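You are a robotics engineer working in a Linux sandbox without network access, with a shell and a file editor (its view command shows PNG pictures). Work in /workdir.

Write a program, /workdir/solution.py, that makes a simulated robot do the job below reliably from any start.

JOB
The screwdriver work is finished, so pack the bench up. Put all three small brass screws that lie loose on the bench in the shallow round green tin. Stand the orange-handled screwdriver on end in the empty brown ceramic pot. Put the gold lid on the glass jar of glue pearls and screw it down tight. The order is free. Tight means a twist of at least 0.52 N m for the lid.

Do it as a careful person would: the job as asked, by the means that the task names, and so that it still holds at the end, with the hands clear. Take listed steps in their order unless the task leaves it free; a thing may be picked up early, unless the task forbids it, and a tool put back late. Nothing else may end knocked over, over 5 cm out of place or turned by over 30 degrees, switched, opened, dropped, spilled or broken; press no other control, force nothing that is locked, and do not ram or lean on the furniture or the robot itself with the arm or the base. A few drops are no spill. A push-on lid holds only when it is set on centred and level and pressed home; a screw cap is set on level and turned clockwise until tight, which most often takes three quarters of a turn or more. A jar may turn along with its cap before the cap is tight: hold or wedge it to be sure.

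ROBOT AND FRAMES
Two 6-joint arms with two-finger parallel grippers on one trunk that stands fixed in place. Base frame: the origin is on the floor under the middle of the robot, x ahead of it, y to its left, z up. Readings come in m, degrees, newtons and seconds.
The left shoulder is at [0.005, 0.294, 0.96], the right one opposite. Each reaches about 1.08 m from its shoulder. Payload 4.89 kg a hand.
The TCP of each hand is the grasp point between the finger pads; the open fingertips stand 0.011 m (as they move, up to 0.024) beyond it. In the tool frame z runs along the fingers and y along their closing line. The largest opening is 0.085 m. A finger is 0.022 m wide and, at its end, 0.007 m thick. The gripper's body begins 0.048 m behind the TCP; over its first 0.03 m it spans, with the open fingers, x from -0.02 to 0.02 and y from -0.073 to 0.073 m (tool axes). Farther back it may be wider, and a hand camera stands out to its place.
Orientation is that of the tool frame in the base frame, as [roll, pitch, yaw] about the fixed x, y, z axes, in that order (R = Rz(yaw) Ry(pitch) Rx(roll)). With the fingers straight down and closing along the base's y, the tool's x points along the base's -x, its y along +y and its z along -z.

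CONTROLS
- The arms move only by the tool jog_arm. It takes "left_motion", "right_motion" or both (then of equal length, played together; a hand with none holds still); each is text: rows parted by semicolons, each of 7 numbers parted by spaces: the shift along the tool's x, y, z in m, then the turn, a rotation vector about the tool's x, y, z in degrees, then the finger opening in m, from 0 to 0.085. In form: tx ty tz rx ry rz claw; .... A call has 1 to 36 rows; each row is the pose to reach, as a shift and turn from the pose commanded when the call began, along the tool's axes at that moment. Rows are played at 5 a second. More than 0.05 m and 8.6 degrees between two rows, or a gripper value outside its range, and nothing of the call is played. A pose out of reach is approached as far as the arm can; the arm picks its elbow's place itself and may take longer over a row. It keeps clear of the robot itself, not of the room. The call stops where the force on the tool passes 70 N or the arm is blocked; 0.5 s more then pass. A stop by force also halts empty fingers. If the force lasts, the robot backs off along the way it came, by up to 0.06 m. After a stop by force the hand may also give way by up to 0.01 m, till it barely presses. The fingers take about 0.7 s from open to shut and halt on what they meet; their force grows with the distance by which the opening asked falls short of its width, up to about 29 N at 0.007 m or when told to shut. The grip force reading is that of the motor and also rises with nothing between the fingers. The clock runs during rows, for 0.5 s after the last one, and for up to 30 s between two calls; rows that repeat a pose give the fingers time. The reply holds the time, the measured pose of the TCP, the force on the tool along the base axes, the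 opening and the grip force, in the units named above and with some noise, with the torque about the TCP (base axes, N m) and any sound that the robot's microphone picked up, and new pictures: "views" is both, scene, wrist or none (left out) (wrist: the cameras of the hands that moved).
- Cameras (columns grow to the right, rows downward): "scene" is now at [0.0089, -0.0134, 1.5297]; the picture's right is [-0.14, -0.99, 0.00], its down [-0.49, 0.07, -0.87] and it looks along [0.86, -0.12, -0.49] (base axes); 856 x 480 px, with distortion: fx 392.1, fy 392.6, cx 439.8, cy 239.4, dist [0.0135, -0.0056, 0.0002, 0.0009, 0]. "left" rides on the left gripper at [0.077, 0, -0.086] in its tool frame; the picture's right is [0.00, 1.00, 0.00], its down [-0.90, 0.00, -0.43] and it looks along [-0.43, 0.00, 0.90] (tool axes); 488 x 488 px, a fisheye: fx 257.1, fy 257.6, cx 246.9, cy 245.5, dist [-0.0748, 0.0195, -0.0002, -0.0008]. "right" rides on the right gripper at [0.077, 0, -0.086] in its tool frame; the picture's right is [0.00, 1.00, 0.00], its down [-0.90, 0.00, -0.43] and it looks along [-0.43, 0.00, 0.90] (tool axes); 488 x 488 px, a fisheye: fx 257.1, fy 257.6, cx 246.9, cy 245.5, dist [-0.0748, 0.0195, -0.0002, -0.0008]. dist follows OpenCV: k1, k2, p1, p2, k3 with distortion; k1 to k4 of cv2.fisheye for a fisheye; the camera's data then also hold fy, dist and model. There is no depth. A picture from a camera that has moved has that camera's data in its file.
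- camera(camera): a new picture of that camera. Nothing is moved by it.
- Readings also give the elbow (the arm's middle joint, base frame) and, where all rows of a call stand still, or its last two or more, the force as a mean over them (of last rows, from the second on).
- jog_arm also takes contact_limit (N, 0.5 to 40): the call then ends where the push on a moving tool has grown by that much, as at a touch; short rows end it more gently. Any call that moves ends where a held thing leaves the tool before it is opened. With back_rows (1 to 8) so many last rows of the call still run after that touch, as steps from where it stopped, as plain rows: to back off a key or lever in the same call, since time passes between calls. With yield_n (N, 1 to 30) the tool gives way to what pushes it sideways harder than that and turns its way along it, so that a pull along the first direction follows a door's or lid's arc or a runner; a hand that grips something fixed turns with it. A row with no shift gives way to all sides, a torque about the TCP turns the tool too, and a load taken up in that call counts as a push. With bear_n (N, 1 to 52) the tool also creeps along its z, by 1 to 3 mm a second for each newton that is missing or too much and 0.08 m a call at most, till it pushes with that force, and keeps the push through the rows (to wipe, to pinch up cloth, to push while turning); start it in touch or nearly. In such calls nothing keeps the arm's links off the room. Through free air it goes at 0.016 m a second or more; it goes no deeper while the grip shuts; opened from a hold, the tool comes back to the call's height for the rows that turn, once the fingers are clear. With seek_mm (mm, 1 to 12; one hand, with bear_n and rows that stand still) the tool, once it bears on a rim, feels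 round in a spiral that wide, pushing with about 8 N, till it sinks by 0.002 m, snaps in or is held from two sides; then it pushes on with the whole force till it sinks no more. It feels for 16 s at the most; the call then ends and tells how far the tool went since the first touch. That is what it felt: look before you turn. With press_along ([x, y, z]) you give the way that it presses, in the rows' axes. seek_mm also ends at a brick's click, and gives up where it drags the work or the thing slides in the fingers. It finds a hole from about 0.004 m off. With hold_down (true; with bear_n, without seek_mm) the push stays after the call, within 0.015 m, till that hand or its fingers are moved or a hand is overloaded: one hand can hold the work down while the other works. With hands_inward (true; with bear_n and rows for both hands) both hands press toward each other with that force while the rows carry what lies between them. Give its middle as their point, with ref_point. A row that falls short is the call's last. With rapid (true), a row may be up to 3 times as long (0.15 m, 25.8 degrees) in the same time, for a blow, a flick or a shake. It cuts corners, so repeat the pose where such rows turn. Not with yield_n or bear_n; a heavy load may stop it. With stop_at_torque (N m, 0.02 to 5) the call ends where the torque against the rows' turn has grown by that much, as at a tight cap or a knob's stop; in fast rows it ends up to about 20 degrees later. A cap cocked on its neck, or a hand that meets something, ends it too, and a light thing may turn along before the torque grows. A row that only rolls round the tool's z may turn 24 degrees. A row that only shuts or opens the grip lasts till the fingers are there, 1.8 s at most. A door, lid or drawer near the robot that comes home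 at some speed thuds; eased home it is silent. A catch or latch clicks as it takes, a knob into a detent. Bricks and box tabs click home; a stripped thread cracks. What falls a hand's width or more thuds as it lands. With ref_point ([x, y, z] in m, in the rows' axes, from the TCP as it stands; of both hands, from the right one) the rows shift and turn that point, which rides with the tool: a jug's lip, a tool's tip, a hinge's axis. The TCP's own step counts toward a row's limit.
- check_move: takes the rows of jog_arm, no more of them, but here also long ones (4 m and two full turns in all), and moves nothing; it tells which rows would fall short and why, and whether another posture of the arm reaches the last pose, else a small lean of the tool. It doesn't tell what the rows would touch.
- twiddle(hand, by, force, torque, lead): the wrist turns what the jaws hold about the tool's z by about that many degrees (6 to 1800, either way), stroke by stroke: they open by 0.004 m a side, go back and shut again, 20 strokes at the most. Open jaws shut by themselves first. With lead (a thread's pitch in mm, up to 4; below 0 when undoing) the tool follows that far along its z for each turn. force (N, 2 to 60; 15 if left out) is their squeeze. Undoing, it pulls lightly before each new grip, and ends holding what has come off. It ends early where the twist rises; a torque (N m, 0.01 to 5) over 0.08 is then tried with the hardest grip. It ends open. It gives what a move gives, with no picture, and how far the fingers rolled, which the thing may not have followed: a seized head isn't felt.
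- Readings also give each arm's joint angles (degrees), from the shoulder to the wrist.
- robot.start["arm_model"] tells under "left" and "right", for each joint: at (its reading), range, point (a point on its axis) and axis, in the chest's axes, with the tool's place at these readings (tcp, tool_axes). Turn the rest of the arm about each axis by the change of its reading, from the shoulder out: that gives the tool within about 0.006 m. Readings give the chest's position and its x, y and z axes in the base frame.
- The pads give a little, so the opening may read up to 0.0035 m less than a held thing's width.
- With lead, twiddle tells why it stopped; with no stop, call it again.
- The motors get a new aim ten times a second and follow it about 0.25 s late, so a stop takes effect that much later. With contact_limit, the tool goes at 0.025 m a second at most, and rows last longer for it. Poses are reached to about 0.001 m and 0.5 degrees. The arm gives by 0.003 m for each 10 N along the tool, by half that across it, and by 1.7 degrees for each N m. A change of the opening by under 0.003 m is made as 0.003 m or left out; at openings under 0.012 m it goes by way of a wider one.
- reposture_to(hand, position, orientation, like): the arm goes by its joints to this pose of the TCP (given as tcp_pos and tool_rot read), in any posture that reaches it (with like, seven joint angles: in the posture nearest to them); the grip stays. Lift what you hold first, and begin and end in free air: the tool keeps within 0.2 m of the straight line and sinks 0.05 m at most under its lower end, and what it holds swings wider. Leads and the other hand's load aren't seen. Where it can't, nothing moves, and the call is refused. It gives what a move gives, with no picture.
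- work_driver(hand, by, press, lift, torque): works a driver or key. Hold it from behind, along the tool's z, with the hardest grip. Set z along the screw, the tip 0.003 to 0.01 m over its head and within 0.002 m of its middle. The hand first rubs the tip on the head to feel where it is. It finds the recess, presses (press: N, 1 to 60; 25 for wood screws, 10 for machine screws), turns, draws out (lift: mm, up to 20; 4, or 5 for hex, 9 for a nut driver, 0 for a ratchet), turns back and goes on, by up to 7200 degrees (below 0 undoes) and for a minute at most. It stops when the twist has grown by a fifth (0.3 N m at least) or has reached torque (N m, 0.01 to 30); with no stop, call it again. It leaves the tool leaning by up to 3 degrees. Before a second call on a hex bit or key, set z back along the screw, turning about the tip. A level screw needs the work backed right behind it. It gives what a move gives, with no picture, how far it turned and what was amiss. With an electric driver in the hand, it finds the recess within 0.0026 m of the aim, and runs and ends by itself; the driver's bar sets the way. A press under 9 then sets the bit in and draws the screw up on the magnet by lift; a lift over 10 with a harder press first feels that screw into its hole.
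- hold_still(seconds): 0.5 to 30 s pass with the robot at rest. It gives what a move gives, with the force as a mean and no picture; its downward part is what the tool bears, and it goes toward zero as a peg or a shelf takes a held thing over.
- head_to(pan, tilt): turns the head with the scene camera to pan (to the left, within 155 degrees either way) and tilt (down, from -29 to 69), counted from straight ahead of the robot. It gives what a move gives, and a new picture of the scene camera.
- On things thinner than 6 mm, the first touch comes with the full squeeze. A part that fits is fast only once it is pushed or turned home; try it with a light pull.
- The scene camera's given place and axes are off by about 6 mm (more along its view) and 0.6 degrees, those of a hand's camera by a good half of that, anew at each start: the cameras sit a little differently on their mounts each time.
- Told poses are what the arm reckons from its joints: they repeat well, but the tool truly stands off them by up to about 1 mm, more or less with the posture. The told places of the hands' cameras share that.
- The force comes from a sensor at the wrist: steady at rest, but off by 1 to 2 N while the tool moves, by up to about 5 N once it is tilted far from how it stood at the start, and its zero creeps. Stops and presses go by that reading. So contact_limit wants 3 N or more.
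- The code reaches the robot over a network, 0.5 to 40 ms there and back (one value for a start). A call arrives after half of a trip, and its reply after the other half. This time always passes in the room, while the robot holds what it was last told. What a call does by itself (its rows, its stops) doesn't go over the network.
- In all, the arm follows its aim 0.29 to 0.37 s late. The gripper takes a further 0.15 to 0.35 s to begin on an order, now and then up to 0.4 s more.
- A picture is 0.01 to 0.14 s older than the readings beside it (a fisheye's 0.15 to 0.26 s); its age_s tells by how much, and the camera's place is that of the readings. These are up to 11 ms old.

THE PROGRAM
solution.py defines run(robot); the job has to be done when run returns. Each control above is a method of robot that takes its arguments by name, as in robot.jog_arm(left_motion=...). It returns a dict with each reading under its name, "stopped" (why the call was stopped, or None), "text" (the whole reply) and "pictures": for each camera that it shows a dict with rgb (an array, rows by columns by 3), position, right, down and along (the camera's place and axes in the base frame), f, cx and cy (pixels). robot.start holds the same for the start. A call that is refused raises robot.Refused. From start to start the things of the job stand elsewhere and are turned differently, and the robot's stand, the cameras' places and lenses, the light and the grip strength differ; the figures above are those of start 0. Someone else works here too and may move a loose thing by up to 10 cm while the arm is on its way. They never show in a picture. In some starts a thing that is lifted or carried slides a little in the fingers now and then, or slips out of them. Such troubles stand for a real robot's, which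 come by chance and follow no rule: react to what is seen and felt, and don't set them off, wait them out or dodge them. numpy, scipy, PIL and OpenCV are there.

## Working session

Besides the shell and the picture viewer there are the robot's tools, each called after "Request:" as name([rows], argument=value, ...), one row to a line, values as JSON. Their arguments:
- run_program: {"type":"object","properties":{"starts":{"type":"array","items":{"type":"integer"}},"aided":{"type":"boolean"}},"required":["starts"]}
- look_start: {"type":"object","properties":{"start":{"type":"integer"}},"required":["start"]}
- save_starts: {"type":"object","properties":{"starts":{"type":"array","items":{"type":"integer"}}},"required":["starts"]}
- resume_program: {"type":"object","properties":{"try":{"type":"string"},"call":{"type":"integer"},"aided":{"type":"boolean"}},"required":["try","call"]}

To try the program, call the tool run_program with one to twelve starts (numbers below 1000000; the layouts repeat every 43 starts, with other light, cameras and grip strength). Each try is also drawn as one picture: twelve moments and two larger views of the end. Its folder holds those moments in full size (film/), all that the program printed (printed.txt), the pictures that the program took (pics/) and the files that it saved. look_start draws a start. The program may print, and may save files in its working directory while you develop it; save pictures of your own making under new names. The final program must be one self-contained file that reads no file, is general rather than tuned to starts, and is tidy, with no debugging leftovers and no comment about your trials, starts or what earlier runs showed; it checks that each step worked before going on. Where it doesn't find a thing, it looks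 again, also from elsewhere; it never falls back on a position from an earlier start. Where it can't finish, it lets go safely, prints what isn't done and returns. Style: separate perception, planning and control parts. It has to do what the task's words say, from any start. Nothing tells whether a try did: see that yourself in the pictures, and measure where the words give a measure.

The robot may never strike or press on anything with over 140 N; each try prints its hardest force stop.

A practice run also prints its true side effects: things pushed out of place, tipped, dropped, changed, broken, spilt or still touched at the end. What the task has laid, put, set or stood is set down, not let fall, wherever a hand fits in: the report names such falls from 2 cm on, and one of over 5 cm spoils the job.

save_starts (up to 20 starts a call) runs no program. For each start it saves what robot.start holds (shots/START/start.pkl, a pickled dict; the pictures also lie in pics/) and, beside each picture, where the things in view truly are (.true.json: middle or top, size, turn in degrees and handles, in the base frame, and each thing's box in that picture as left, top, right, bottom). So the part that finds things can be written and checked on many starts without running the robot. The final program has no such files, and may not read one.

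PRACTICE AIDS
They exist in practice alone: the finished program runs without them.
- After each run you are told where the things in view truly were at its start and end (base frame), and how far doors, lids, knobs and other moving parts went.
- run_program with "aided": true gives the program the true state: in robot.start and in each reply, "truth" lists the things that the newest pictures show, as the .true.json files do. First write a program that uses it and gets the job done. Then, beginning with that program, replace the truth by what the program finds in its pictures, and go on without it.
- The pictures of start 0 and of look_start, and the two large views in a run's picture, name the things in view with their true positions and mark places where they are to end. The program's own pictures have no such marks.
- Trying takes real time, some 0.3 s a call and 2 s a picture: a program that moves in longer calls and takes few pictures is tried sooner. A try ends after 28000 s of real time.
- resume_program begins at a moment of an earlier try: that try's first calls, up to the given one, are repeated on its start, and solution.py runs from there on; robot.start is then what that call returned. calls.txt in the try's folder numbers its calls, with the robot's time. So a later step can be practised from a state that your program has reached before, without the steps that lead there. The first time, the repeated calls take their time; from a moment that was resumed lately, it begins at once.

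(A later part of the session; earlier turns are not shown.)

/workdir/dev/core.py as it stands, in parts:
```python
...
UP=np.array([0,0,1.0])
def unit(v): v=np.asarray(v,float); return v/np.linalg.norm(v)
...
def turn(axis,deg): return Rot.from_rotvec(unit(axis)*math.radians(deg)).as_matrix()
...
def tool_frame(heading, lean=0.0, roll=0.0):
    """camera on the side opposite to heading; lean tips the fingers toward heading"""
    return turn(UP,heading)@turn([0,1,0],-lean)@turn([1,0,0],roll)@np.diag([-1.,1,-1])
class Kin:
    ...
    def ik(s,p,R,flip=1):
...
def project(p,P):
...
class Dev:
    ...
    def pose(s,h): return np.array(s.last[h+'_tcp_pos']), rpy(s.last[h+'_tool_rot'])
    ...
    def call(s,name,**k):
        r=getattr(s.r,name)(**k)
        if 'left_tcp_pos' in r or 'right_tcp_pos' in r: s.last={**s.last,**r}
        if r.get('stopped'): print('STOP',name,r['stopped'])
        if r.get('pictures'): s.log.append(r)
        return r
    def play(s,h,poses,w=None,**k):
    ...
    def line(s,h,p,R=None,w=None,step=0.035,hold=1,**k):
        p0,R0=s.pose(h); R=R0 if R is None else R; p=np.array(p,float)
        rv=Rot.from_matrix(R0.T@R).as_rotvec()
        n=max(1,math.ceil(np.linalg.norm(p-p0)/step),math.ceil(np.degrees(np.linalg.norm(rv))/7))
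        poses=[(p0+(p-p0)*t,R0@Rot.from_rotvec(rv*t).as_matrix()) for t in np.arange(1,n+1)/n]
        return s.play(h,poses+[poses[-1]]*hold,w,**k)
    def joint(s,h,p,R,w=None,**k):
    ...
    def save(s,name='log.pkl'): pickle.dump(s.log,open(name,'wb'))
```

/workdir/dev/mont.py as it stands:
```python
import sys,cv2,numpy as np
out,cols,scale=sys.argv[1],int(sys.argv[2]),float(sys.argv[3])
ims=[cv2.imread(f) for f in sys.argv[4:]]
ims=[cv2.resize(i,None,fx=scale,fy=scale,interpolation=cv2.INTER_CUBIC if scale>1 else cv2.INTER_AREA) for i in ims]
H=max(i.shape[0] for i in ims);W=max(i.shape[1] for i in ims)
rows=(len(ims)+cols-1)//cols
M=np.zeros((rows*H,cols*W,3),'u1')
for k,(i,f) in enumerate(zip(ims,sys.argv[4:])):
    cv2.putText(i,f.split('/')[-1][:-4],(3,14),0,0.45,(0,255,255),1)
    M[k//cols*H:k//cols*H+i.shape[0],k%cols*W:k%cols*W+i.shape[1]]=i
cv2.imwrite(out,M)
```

View /workdir/dev/v.png

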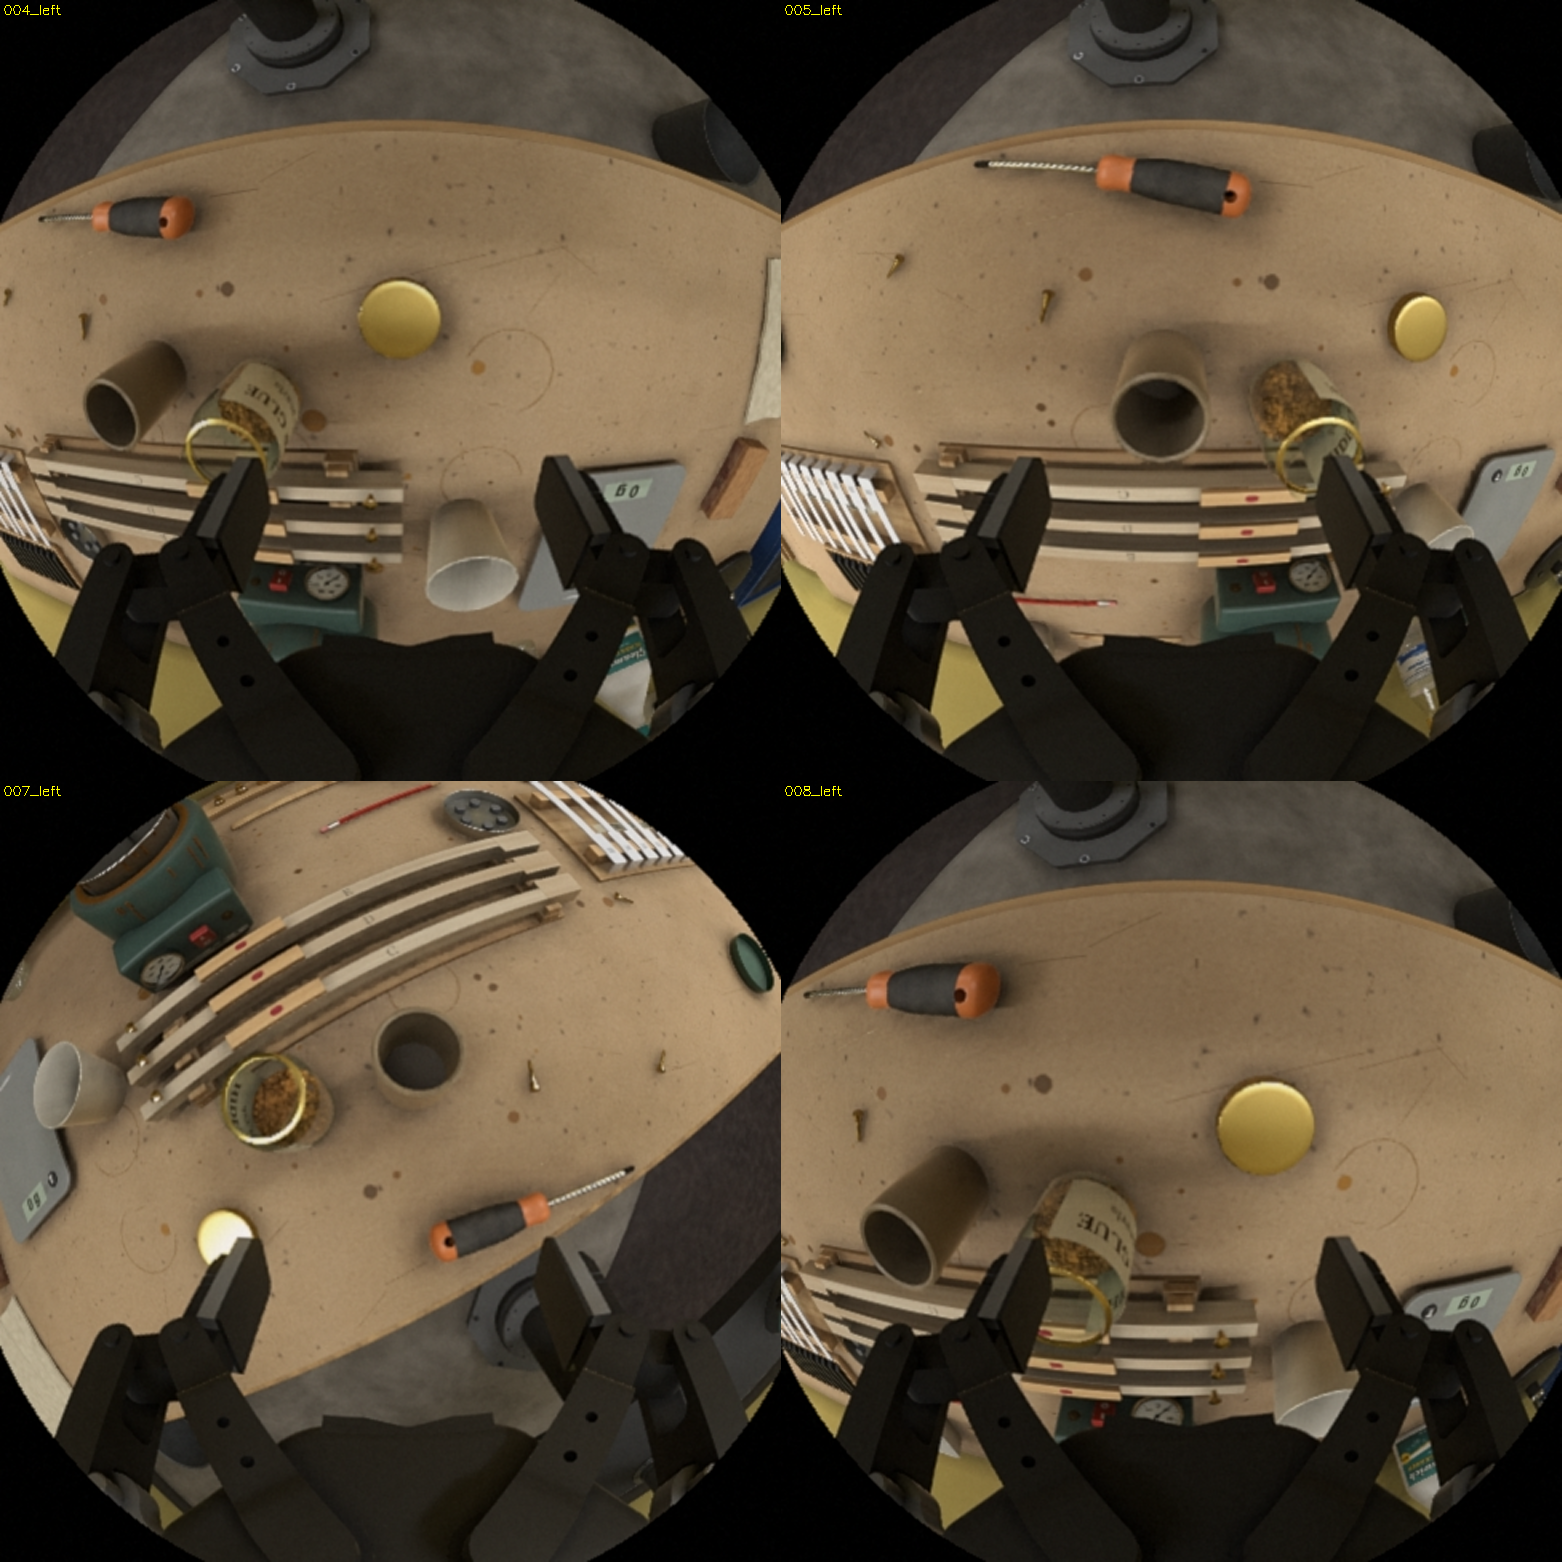

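View /workdir/dev/v2.png

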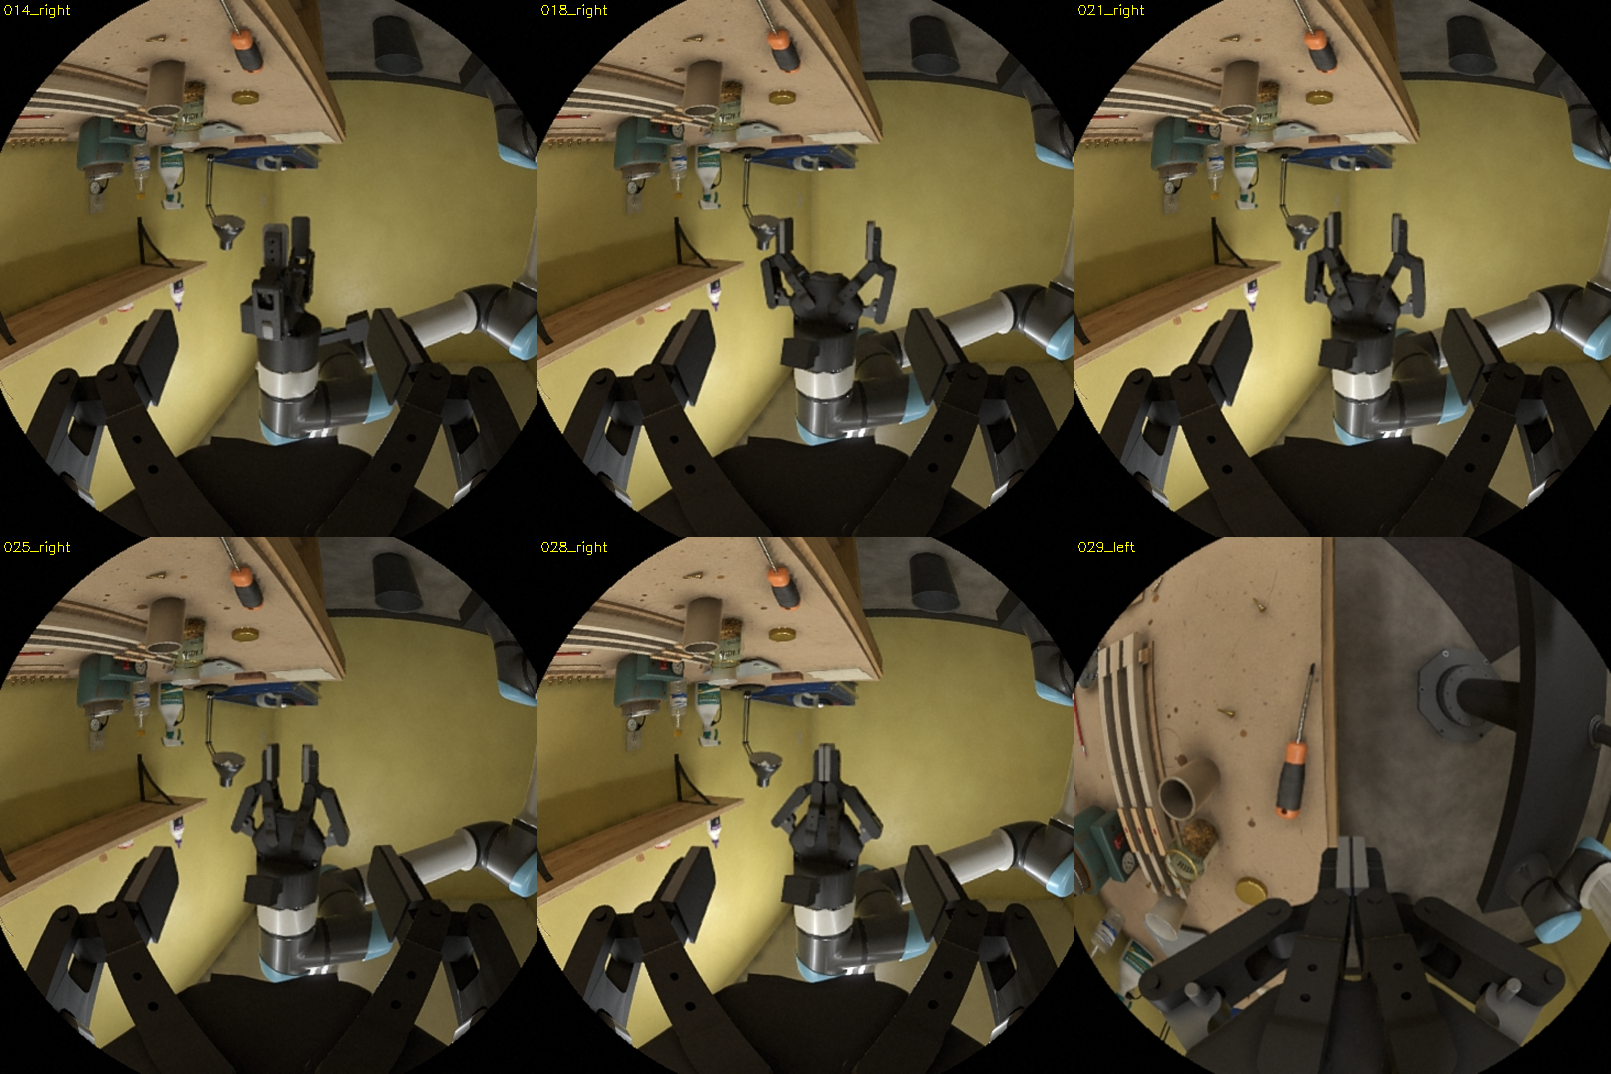

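View /workdir/runs/004_start0/pics/003_scene.png

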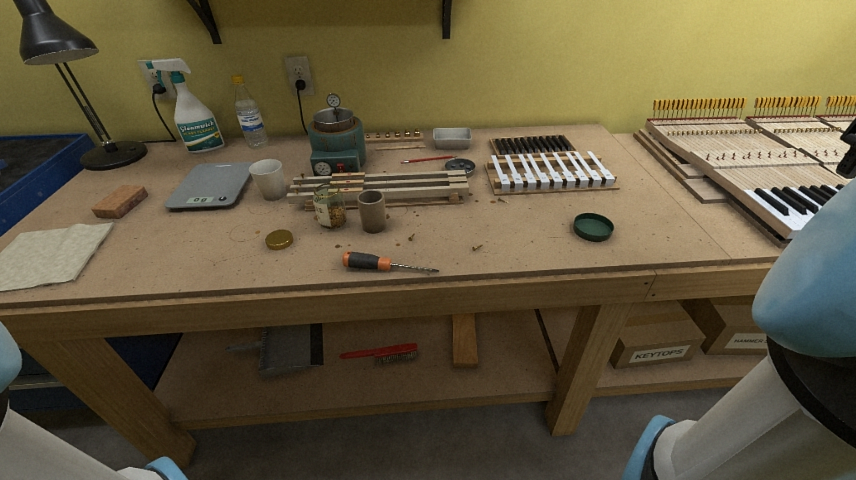

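```bash
cd /workdir; cat >> dev/core.py <<'E'
def zoom(p,c,half=0.08,n=480,up=UP):
    """virtual pinhole view centred on point c"""
    c=np.array(c,float); z=unit(c-p['position']); x=unit(np.cross(z,up)) if abs(z@up)<0.999 else np.array([0,-1.,0]); y=np.cross(z,x)
    g=np.linspace(-half,half,n); P=c+g[None,:,None]*x+g[:,None,None]*y
    uv=project(p,P).astype('f4')
    im=cv2.remap(p['rgb'],uv[...,0],uv[...,1],cv2.INTER_CUBIC).copy()
    D=np.linalg.norm(c-p['position'])
    def to(Q):
        Q=np.asarray(Q,float)-p['position']; s=D/(Q@z)
        return np.stack([(Q@x)*s,(Q@y)*s],-1)/(2*half)*(n-1)+(n-1)/2
    return im,to
def circ(c,r,n=48):
    a=np.linspace(0,2*np.pi,n,endpoint=False); return np.array(c)+r*np.stack([np.cos(a),np.sin(a),0*a],-1)
def dots(im,uv,col=(255,0,0)):
    for u in np.reshape(uv,(-1,2)): cv2.circle(im,(int(round(u[0])),int(round(u[1]))),1,col,-1)
def grid(ims,cols,path):
    while len(ims)%cols: ims.append(ims[0]*0)
    cv2.imwrite(path,np.vstack([np.hstack(ims[i:i+cols]) for i in range(0,len(ims),cols)])[...,::-1])
E
cat > dev/e2.py <<'E'
def run(robot):
    d=Dev(robot)
    d.joint('right',[0.42,-0.62,1.25],tool_frame(0))
    d.joint('left',[0.55,0.2,1.2],tool_frame(180-40,-50))
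    d.joint('left',[0.68,0.22,1.03],tool_frame(160,-65),views='wrist')
    d.line('left',[0.66,0.22,1.1])
    d.line('left',[0.68,0.11,1.03],views='wrist')
    d.line('left',[0.66,0.11,1.13])
    d.joint('left',[0.66,0.1,1.13],tool_frame(0))
    d.joint('left',[0.66,0.07,1.02],tool_frame(0),views='wrist')
    d.line('left',[0.66,0.07,1.13])
    d.line('left',[0.70,-0.01,1.13])
    d.line('left',[0.71,-0.02,1.0],views='wrist')
    d.line('left',[0.70,-0.01,1.13])
    d.line('left',[0.72,0.3,1.13])
    # fingertip reach against opening
    d.line('left',[0.66,0.42,1.0],tool_frame(0))
    for w in (0.085,0.07,0.058,0.045,0.03,0.02,0.012):
        d.line('left',[0.66,0.42,0.968],w=w,hold=4)
        r=d.line('left',[0.66,0.42,0.935],step=0.002,contact_limit=4)
        print(w,r['left_width'],r['left_tcp_pos'],r['left_contact_force'],r['time'])
    print(r['text'])
    d.line('left',[0.66,0.42,1.1])
    d.save()
E
cat dev/core.py dev/e2.py > solution.py
```

```text
(no output)
```

Request:
run_program(starts=[0], aided=true)

```text
start 0: the program ran to its end; ended at 64 s after 29 calls; force stops 0; side effects: none; picture: runs/005_start0/film.png
truly, at the start (base frame, m): spare capstan middle [0.835, -0.237, 0.94], turned 62.0 degrees; green tin middle [0.701, -0.42, 0.945], turned 171.0 degrees; spare capstan middle [0.661, -0.144, 0.94], turned 124.0 degrees; spare capstan middle [0.71, 0.0, 0.94], turned 156.0 degrees; cross screwdriver middle [0.612, 0.047, 0.95], turned -102.0 degrees; brush jar middle [0.76, 0.089, 0.977], turned 14.0 degrees; jar of glue pearls middle [0.784, 0.188, 0.989], turned -172.0 degrees; green tape strip middle [0.628, -0.897, 0.99], turned -90.0 degrees
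truly, at the end (base frame, m): spare capstan middle [0.835, -0.237, 0.94], turned 62.0 degrees; green tin middle [0.701, -0.42, 0.945], turned 171.0 degrees; spare capstan middle [0.661, -0.144, 0.94], turned 124.0 degrees; spare capstan middle [0.71, 0.0, 0.94], turned 156.0 degrees; cross screwdriver middle [0.612, 0.047, 0.95], turned -102.0 degrees; brush jar middle [0.76, 0.089, 0.977], turned 14.0 degrees; jar of glue pearls middle [0.784, 0.188, 0.989], turned -172.0 degrees; lid middle [0.72, 0.3, 0.942], turned -90.0 degrees; kitchen scale tare button middle [0.884, 0.475, 0.954], slid to -0.0 (shut 0.0, open 0.002); mixing cup middle [0.92, 0.36, 0.978], turned -90.0 degrees; kitchen scale middle [0.97, 0.53, 0.944], turned -90.0 degrees; glue pot switch middle [0.964, 0.183, 0.982], turned to -14.0 degrees (shut -14.0, open 14.0); polishing rag middle [0.712, 0.795, 0.938], its own corners [[0.601, 0.882, 0.938], [0.628, 0.685, 0.941], [0.823, 0.711, 0.939], [0.799, 0.905, 0.938]], 100% lying open; sanding block middle [0.9, 0.73, 0.95], turned -10.0 degrees; loose bare key middle [0.855, 0.077, 0.973], turned -90.0 degrees; green tape strip middle [0.628, -0.897, 0.99], turned -90.0 degrees
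truly, parts that move: glue pot switch turns from -14 (shut) to 14 (open) degrees: -14 at the start, -14 to -14 on the way, -14 at the end; kitchen scale tare button slides from 0 (shut) to 2 (open) mm: -0 at the start, -0 to -0 on the way, -0 at the end
 as much as was asked; the commanded pose now lies on the row's line, as far along as the tool got
0.085 0.0851 [0.6603, 0.4204, 0.9457] [0.0, 0.5, 0.9] 38.0
STOP jog_arm stopped in row 11 (left hand): the force on the tool changed by as much as was asked; the commanded pose now lies on the row's line, as far along as the tool got
0.07 0.0703 [0.6601, 0.4203, 0.9506] [0.2, 0.4, 0.7] 42.5
STOP jog_arm stopped in row 10 (left hand): the force on the tool changed by as much as was asked; the commanded pose now lies on the row's line, as far along as the tool got
0.058 0.0584 [0.66, 0.4198, 0.9543] [-0.6, 0.3, 0.9] 46.7
STOP jog_arm stopped in row 8 (left hand): the force on the tool changed by as much as was asked; the commanded pose now lies on the row's line, as far along as the tool got
0.045 0.0455 [0.6596, 0.4197, 0.9564] [0.1, 0.1, 1.1] 50.6
STOP jog_arm stopped in row 8 (left hand): the force on the tool changed by as much as was asked; the commanded pose now lies on the row's line, as far along as the tool got
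0.03 0.0304 [0.6598, 0.4207, 0.9584] [0.3, -0.1, 0.7] 54.4
STOP jog_arm stopped in row 7 (left hand): the force on the tool changed by as much as was asked; the commanded pose now lies on the row's line, as far along as the tool got
0.02 0.0203 [0.6601, 0.4195, 0.9591] [0.5, 0.4, 0.8] 58.1
STOP jog_arm stopped in row 7 (left hand): the force on the tool changed by as much as was asked; the commanded pose now lies on the row's line, as far along as the tool got
0.012 0.0115 [0.6601, 0.4196, 0.9591] [0.3, 0.2, 0.9] 61.8
time: 61.8
left_tcp_pos: [0.6601, 0.4196, 0.9591]
left_tool_rot: [179.5, -0.1, 180.0]
left_contact_force: [0.3, 0.2, 0.9]
left_torque: [-0.03, 0.07, 0.02]
left_width: 0.0115
left_grip_force: 0.0
left_joint angles: [-12.7, 17.7, 0.0, 97.0, 114.7, 90.5, -12.7]
left_elbow: [0.1882, 0.442, 1.3651]
right_tcp_pos: [0.4205, -0.6201, 1.25]
right_tool_rot: [-180.0, 0.0, -179.9]
right_contact_force: [0.1, -0.5, -0.1]
right_torque: [0.07, 0.03, -0.02]
right_width: 0.0851
right_grip_force: 0.0
right_joint angles: [-48.0, -11.5, 0.0, 84.4, 72.9, 90.0, -48.1]
right_elbow: [0.0079, -0.3519, 1.3761]
left joints allow a turn about the tool's z of: [160.0, -180.0]
chest position: [0.0, -0.0, 0.9601]
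chest axes: [[1.0, 0.0, 0.0], [0.0, 1.0, 0.0], [0.0, 0.0, 1.0]]
head pan, tilt: [-8.1, 29.4]
stopped in row 7 (left hand): the force on the tool changed by as much as was asked; the commanded pose now lies on the row's line, as far along as the tool got
```

```bash
cd /workdir/dev; python3 - <<'E'
from core import *
L=pickle.load(open('../runs/005_start0/log.pkl','rb'))
P=[r['pictures']['left'] for r in L]
ims=[]
im,to=zoom(P[0],[0.784,0.188,0.99],0.075,520); ims.append(im.copy())
for z,r in ((0.935,.034),(1.043,.026),(1.02,.034)): dots(im,to(circ([0.784,0.188,z],r)))
ims.append(im)
im,to=zoom(P[1],[0.76,0.089,0.98],0.075,520); 
for z,r in ((0.935,.03),(1.02,.03),(1.02,.025)): dots(im,to(circ([0.76,0.089,z],r)))
ims.append(im)
im,to=zoom(P[2],[0.612,0.047,0.95],0.11,520)
a=np.radians(-102); dots(im,to([[0.612+t*np.cos(a),0.047+t*np.sin(a),0.95] for t in np.arange(-.102,.103,.01)])); ims.append(im)
im,to=zoom(P[3],[0.71,0.0,0.94],0.03,520); ims.append(im)
im,to=zoom(P[0],[0.72,0.3,0.94],0.05,520); ims.append(im)
grid(ims,3,'v.png')
E
```

```text
(no output)
```

View /workdir/dev/v.png

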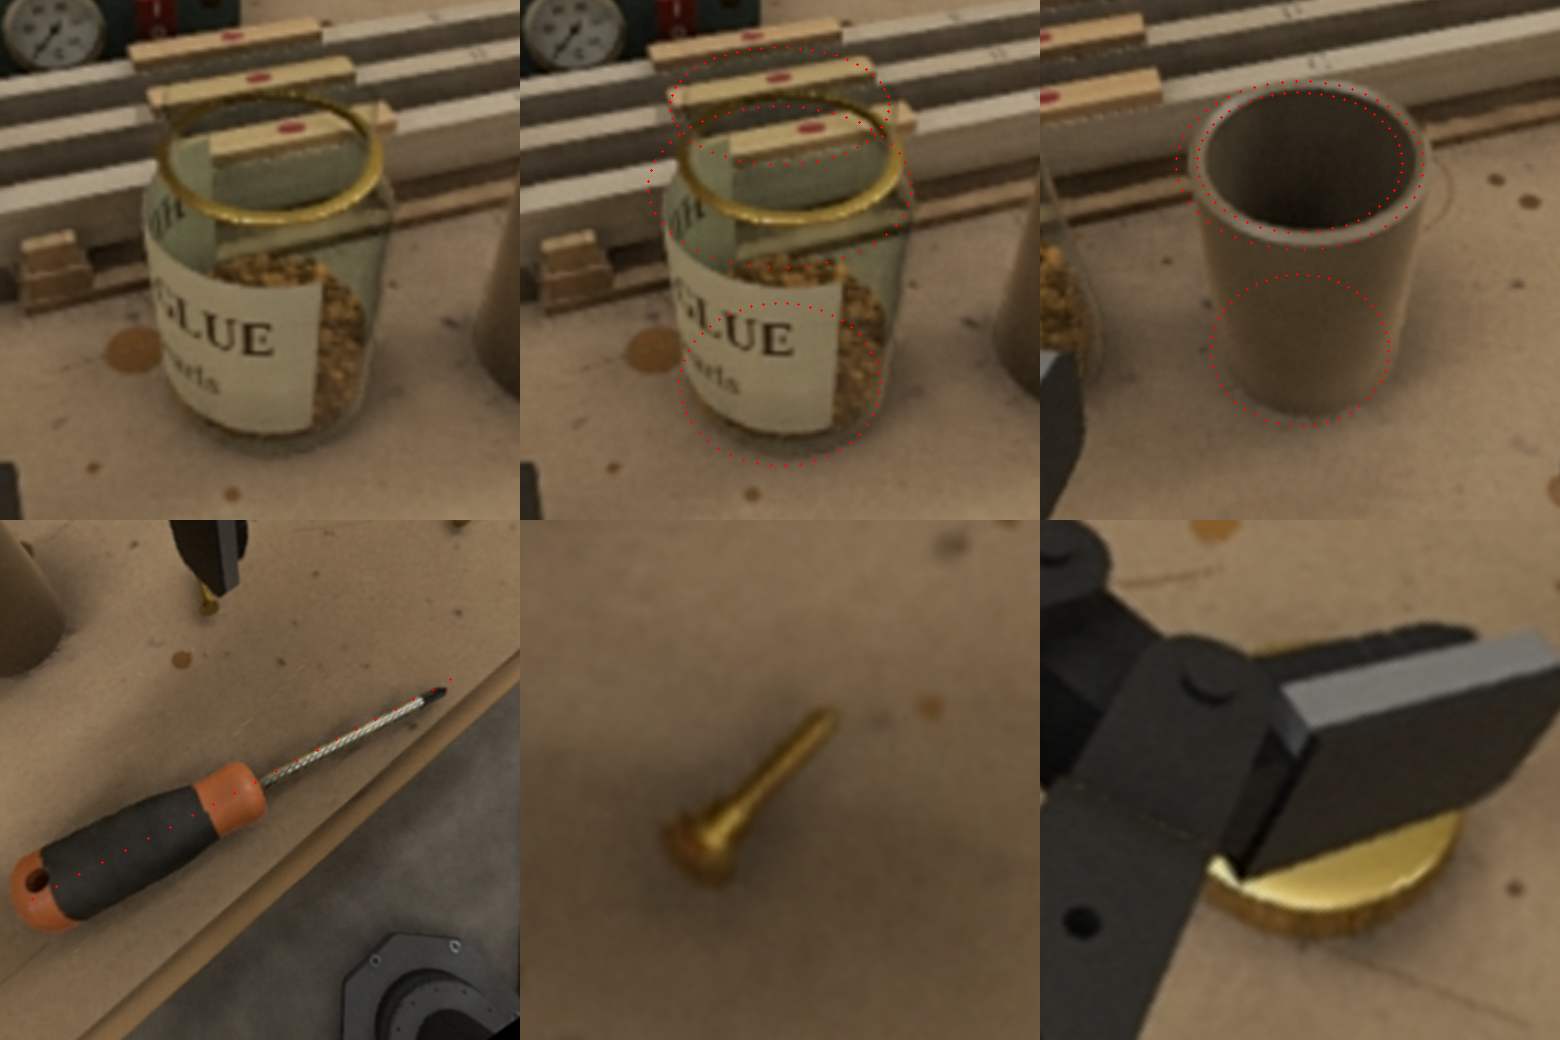

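```bash
cd /workdir; cat > dev/e3.py <<'E'
def show(tag,r,h):
    print(tag,'t',r['time'],r[h+'_tcp_pos'],r[h+'_tool_rot'],'F',r[h+'_contact_force'],'T',r[h+'_torque'],'w',r[h+'_width'],r[h+'_grip_force'],'|',' '.join(l for l in r['text'].split('\n') if ': [' not in l and not l.startswith(('time','left_','right_')))[:600])
def grip(d,h,w,n=6,**k):
    return d.play(h,[d.pose(h)]*n,w=w,**k)
def run(robot):
    d=Dev(robot); B=0.935
    d.joint('right',[0.42,-0.5,1.25],tool_frame(0))
    R=tool_frame(-90)
    d.joint('left',[0.784,0.188,B+0.17],R)
    d.line('left',[0.784,0.188,B+0.085],step=0.015)
    show('grip jar',grip(d,'left',0.0),'left')
    show('lift',d.line('left',[0.784,0.188,B+0.095]),'left')
    show('hold',d.call('hold_still',seconds=1),'left')
    show('carry',d.line('left',[0.68,0.2,B+0.095],step=0.015),'left')
    show('down',d.line('left',[0.68,0.2,B+0.08],step=0.002,contact_limit=4),'left')
    show('open',grip(d,'left',0.085),'left')
    d.line('left',[0.68,0.2,B+0.2])
    d.joint('left',[0.72,0.3,B+0.17],tool_frame(40))
    # right hand, flipped wrist
    K=d.kin['right']; R=tool_frame(45+180,-80); p=np.array([0.68,0.2,B+0.05])-0.005*R[:,2]
    pre=p-0.10*R[:,2]+0.15*UP
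    q=K.ik(pre,R,-1); print(q,K.ik(p,R,-1))
    r=d.call('reposture_to',hand='right',position=list(pre),orientation=list(Rot.from_matrix(R).as_euler('xyz',degrees=True)),like=list(np.insert(q,2,0)))
    show('repost',r,'right'); print(r['right_joint angles'])
    d.line('right',p-0.10*R[:,2],R,views='both')
    show('in',d.line('right',p,R,step=0.012,views='both'),'right')
    show('grip',grip(d,'right',0.0,views='wrist'),'right')
    d.line('left',[0.72,0.3,B+0.05],w=0.08)
    d.line('left',[0.72,0.3,B+0.0215],step=0.005)
    show('grip lid',grip(d,'left',0.0,views='wrist'),'left')
    show('lift',d.line('left',[0.72,0.3,B+0.15],views='wrist'),'left')
    show('over',d.line('left',[0.68,0.2,B+0.14],tool_frame(45),views='both'),'left')
    d.call('camera',camera='right')
    show('down',d.line('left',[0.68,0.2,B+0.105],step=0.002,contact_limit=4,views='both'),'left')
    d.call('camera',camera='right')
    d.save()
E
cat dev/core.py dev/e3.py > solution.py
```

```text
(no output)
```

Request:
run_program(starts=[0], aided=true)

```text
start 0: the program ran to its end; ended at 50 s after 23 calls; force stops 0; side effects: glue jar is still touched; glue jar/cap is still touched; picture: runs/006_start0/film.png
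truly, at the start (base frame, m): spare capstan middle [0.835, -0.237, 0.94], turned 62.0 degrees; green tin middle [0.701, -0.42, 0.945], turned 171.0 degrees; spare capstan middle [0.661, -0.144, 0.94], turned 124.0 degrees; spare capstan middle [0.71, 0.0, 0.94], turned 156.0 degrees; cross screwdriver middle [0.612, 0.047, 0.95], turned -102.0 degrees; brush jar middle [0.76, 0.089, 0.977], turned 14.0 degrees; jar of glue pearls middle [0.784, 0.188, 0.989], turned -172.0 degrees; green tape strip middle [0.628, -0.897, 0.99], turned -90.0 degrees
truly, at the end (base frame, m): spare capstan middle [0.661, -0.144, 0.94], turned 124.0 degrees; spare capstan middle [0.71, 0.0, 0.94], turned 156.0 degrees; cross screwdriver middle [0.61, 0.049, 0.95], turned -114.0 degrees; brush jar middle [0.76, 0.089, 0.977], turned 14.0 degrees; jar of glue pearls middle [0.68, 0.2, 0.989], turned -173.0 degrees; lid middle [0.68, 0.2, 1.042], turned -86.0 degrees; loose bare key middle [0.855, 0.077, 0.973], turned -90.0 degrees; loose bare key middle [0.888, 0.077, 0.973], turned -90.0 degrees; key cradle middle [0.888, 0.065, 0.951], turned -90.0 degrees; loose bare key middle [0.921, 0.077, 0.973], turned -90.0 degrees; glue pot switch middle [0.964, 0.183, 0.982], turned to -14.0 degrees (shut -14.0, open 14.0); mixing cup middle [0.92, 0.36, 0.978], turned -90.0 degrees; kitchen scale tare button middle [0.884, 0.475, 0.954], slid to -0.0 (shut 0.0, open 0.002); electric glue pot middle [1.057, 0.2, 0.997], turned -90.0 degrees; glue pot liner middle [1.075, 0.2, 1.056], turned -90.0 degrees; kitchen scale middle [0.97, 0.53, 0.944], turned -90.0 degrees
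truly, parts that move: glue pot switch turns from -14 (shut) to 14 (open) degrees: -14 at the start, -14 to -14 on the way, -14 at the end; kitchen scale tare button slides from 0 (shut) to 2 (open) mm: -0 at the start, -0 to -0 on the way, -0 at the end
grip jar t 10.0 [0.7838, 0.1879, 1.0197] [180.0, 0.1, 90.0] F [0.7, 0.0, -0.1] T [0.02, 0.12, 0.01] w 0.0672 28.8 | 
lift t 11.2 [0.7837, 0.1881, 1.0296] [180.0, 0.1, 90.0] F [0.1, 0.7, -3.2] T [-0.08, 0.01, -0.02] w 0.0672 28.8 | 
hold t 12.7 [0.7837, 0.1881, 1.0297] [180.0, 0.1, 90.0] F [0.0, 0.9, -3.1] T [-0.13, 0.01, 0.0] w 0.0672 28.5 | 
carry t 15.0 [0.6801, 0.2, 1.0298] [180.0, 0.1, 90.0] F [0.2, 0.5, -2.4] T [-0.04, 0.04, 0.0] w 0.0672 28.6 | 
STOP jog_arm stopped in row 9 (left hand): the force on the tool changed by as much as was asked; the commanded pose now lies on the row's line, as far along as the tool got
down t 17.3 [0.6801, 0.2001, 1.0194] [180.0, 0.1, 90.0] F [-0.2, 0.8, 0.0] T [-0.08, 0.03, 0.01] w 0.0672 28.7 | stopped in row 9 (left hand): the force on the tool changed by as much as was asked; the commanded pose now lies on the row's line, as far along as the tool got
open t 19.9 [0.6801, 0.2, 1.0194] [180.0, 0.1, 90.0] F [0.1, 0.4, -0.5] T [-0.06, 0.03, 0.02] w 0.0851 0.0 | 
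[ 30.49825232  20.56044623  78.88013877  -0.88153418 -75.72328102
  -2.57166138] [ 32.7907427   40.7241379   72.69527992  13.19283127 -77.97902162
  -2.15178696]
repost t 30.3 [0.6071, 0.127, 1.1533] [179.4, -80.2, 45.7] F [-5.5, 1.9, 2.2] T [-0.23, 0.05, -0.71] w 0.0851 0.0 | 
[30.5, 20.5, 0.0, 79.0, -0.6, -75.7, -2.6]
in t 35.0 [0.6767, 0.1964, 0.9856] [179.6, -80.0, 45.5] F [-5.8, 2.6, 2.8] T [-0.31, 0.12, -0.81] w 0.0851 0.0 | 
grip t 37.4 [0.6765, 0.1965, 0.9857] [179.2, -80.0, 45.6] F [-6.0, 2.1, 1.8] T [-0.21, -0.01, -0.77] w 0.0668 28.9 | 
grip lid t 43.8 [0.7195, 0.3003, 0.957] [-179.7, 0.0, -139.9] F [-0.1, 0.2, 0.1] T [-0.02, -0.01, 0.01] w 0.0567 28.9 | 
lift t 45.5 [0.7202, 0.2996, 1.0854] [-179.8, 0.0, -139.9] F [0.4, 0.2, -0.6] T [-0.02, 0.05, -0.01] w 0.0567 28.9 | 
over t 47.2 [0.6806, 0.1999, 1.074] [179.9, 0.2, -135.2] F [0.2, 0.9, 0.2] T [-0.11, 0.05, 0.0] w 0.0567 28.5 | 
STOP jog_arm stopped in row 12 (left hand): the force on the tool changed by as much as was asked; the commanded pose now lies on the row's line, as far along as the tool got
down t 50.3 [0.6801, 0.1998, 1.0565] [180.0, 0.2, -135.2] F [0.4, 0.0, 0.9] T [-0.04, 0.04, 0.0] w 0.0567 28.8 | stopped in row 12 (left hand): the force on the tool changed by as much as was asked; the commanded pose now lies on the row's line, as far along as the tool got
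```

```bash
cd /workdir; cat runs/006_start0/calls.txt | tail -8; python3 dev/mont.py dev/v.png 3 1.0 $(ls runs/006_start0/pics/*{left,right}.png | sort | tail -n +3)
```

```text
16 39.1 s jog_arm
17 41.2 s jog_arm
18 43.8 s jog_arm
19 45.5 s jog_arm
20 47.2 s jog_arm
21 47.3 s camera
22 50.3 s jog_arm
23 50.4 s camera
```

View /workdir/dev/v.png

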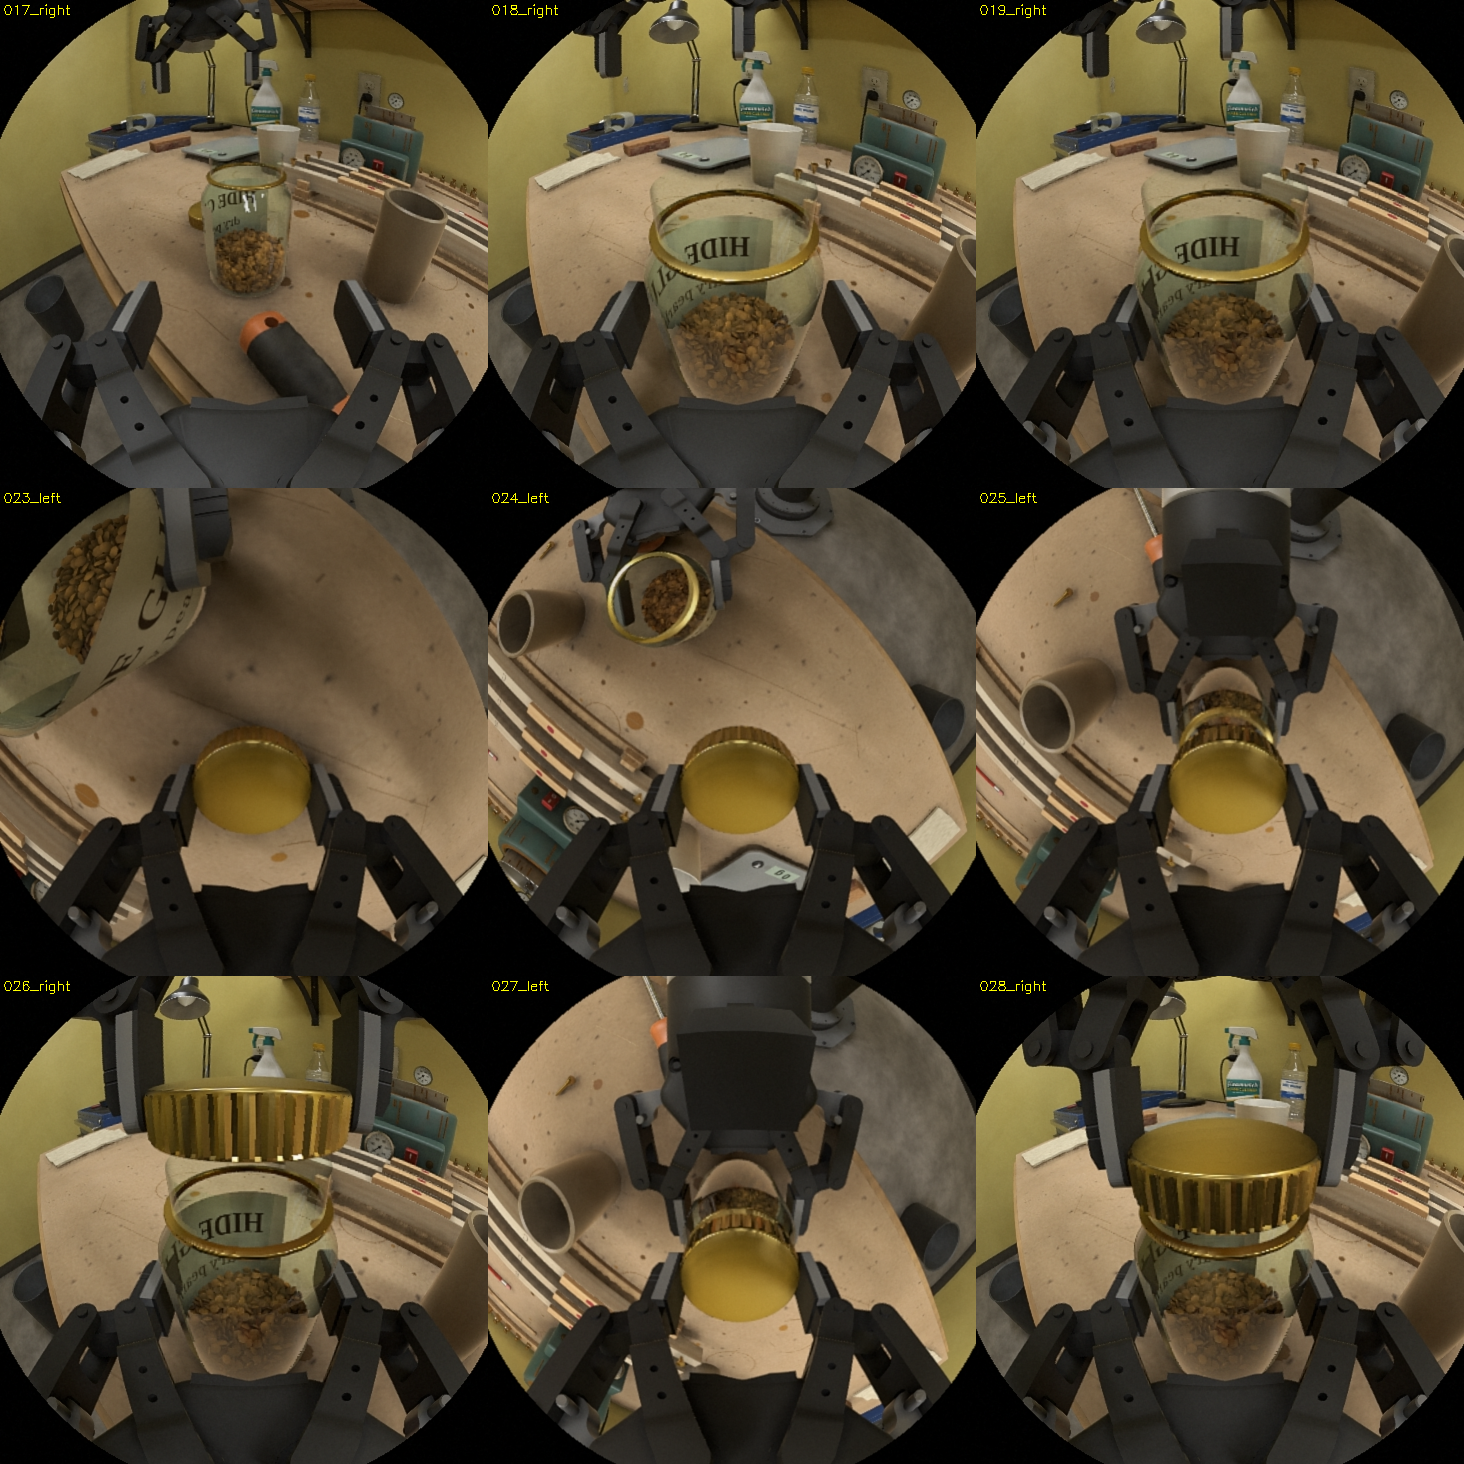

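View /workdir/runs/006_start0/film.png

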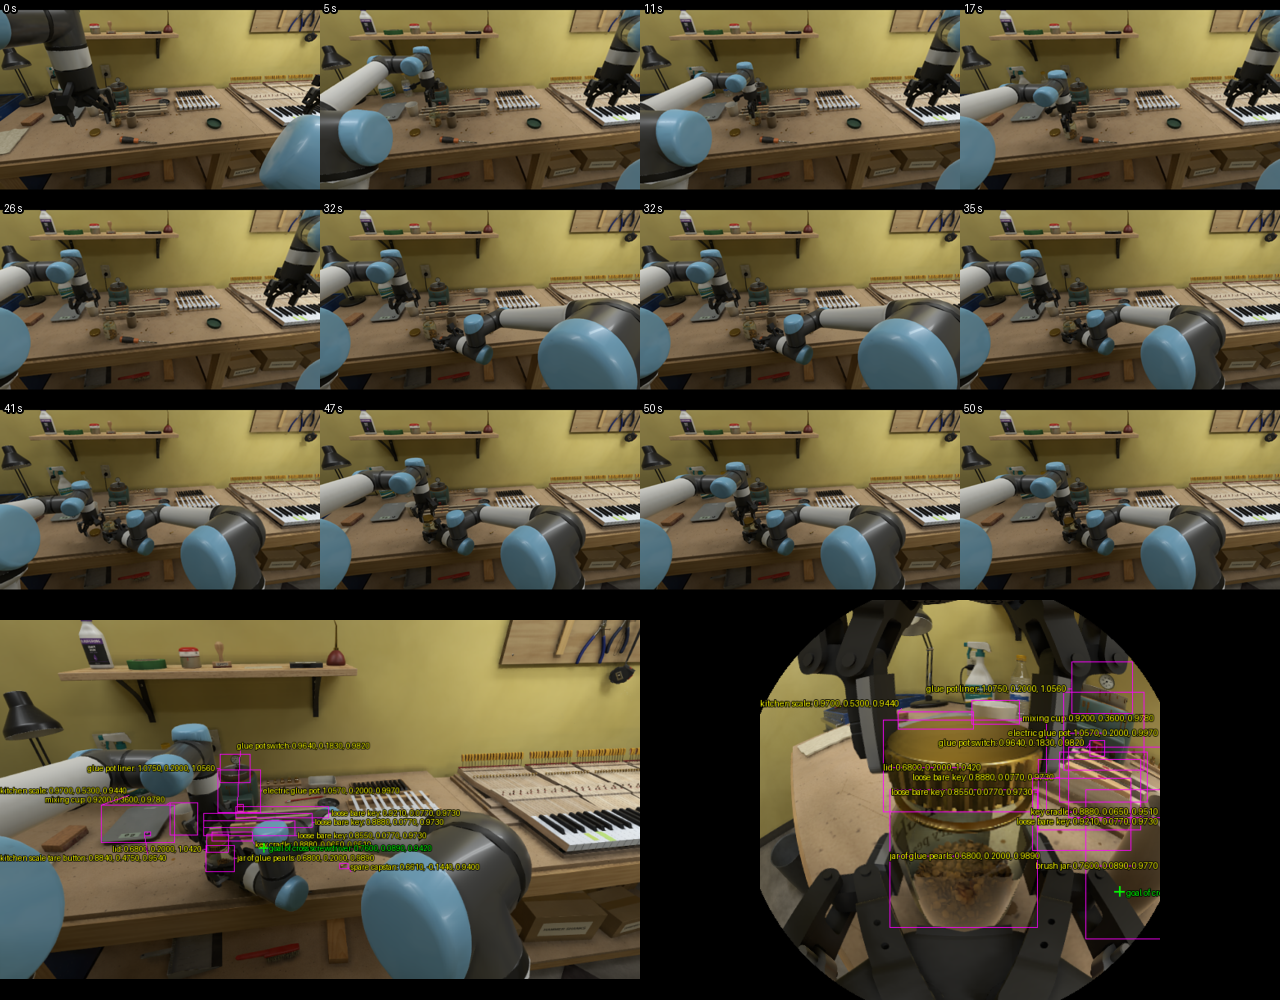

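```bash
cd /workdir; cat > dev/util.py <<'E'
def show(tag,r,h):
    print(tag,'t',r['time'],r[h+'_tcp_pos'],r[h+'_tool_rot'],'F',r[h+'_contact_force'],'T',r[h+'_torque'],'w',r[h+'_width'],r[h+'_grip_force'],'|',' '.join(l for l in r['text'].split('\n') if ': [' not in l and not l.startswith(('time','left_','right_')))[:600])
def grip(d,h,w,n=6,**k):
    return d.play(h,[d.pose(h)]*n,w=w,**k)
def tr(r,*names):
    print('   ',[(t['name'],t['centre'],t['yaw'],t['tilt'])+tuple((k,v) for k,v in t.items() if k not in('name','centre','yaw','tilt','size','foot_top_z','handles')) for t in r.get('truth',[]) if any(n in t['name'] for n in names)])
E
cat > dev/e4.py <<'E'
def run(robot):
    d=Dev(robot); B=0.935
    d.w={'left':0.0,'right':0.0}
    print(robot.start.keys())
    for i in range(8):
        p,R=d.pose('left')
        poses=[(p,R@turn(UP,a)) for a in np.arange(1,13)*7.5]
        r=d.play('left',poses+[poses[-1]]*2,w=0.0,bear_n=5,stop_at_torque=0.6)
        show('turn',r,'left'); show('    ',r,'right')
        tr(d.call('camera',camera='right'),'lid','jar of')
        if r['stopped']: break
        grip(d,'left',0.07,4)
        p2,_=d.pose('left')
        d.line('left',[p[0],p[1],p2[2]],R)
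        show('grip',grip(d,'left',0.0),'left')
    d.save()
E
cat dev/core.py dev/util.py dev/e4.py > solution.py
```

```text
(no output)
```

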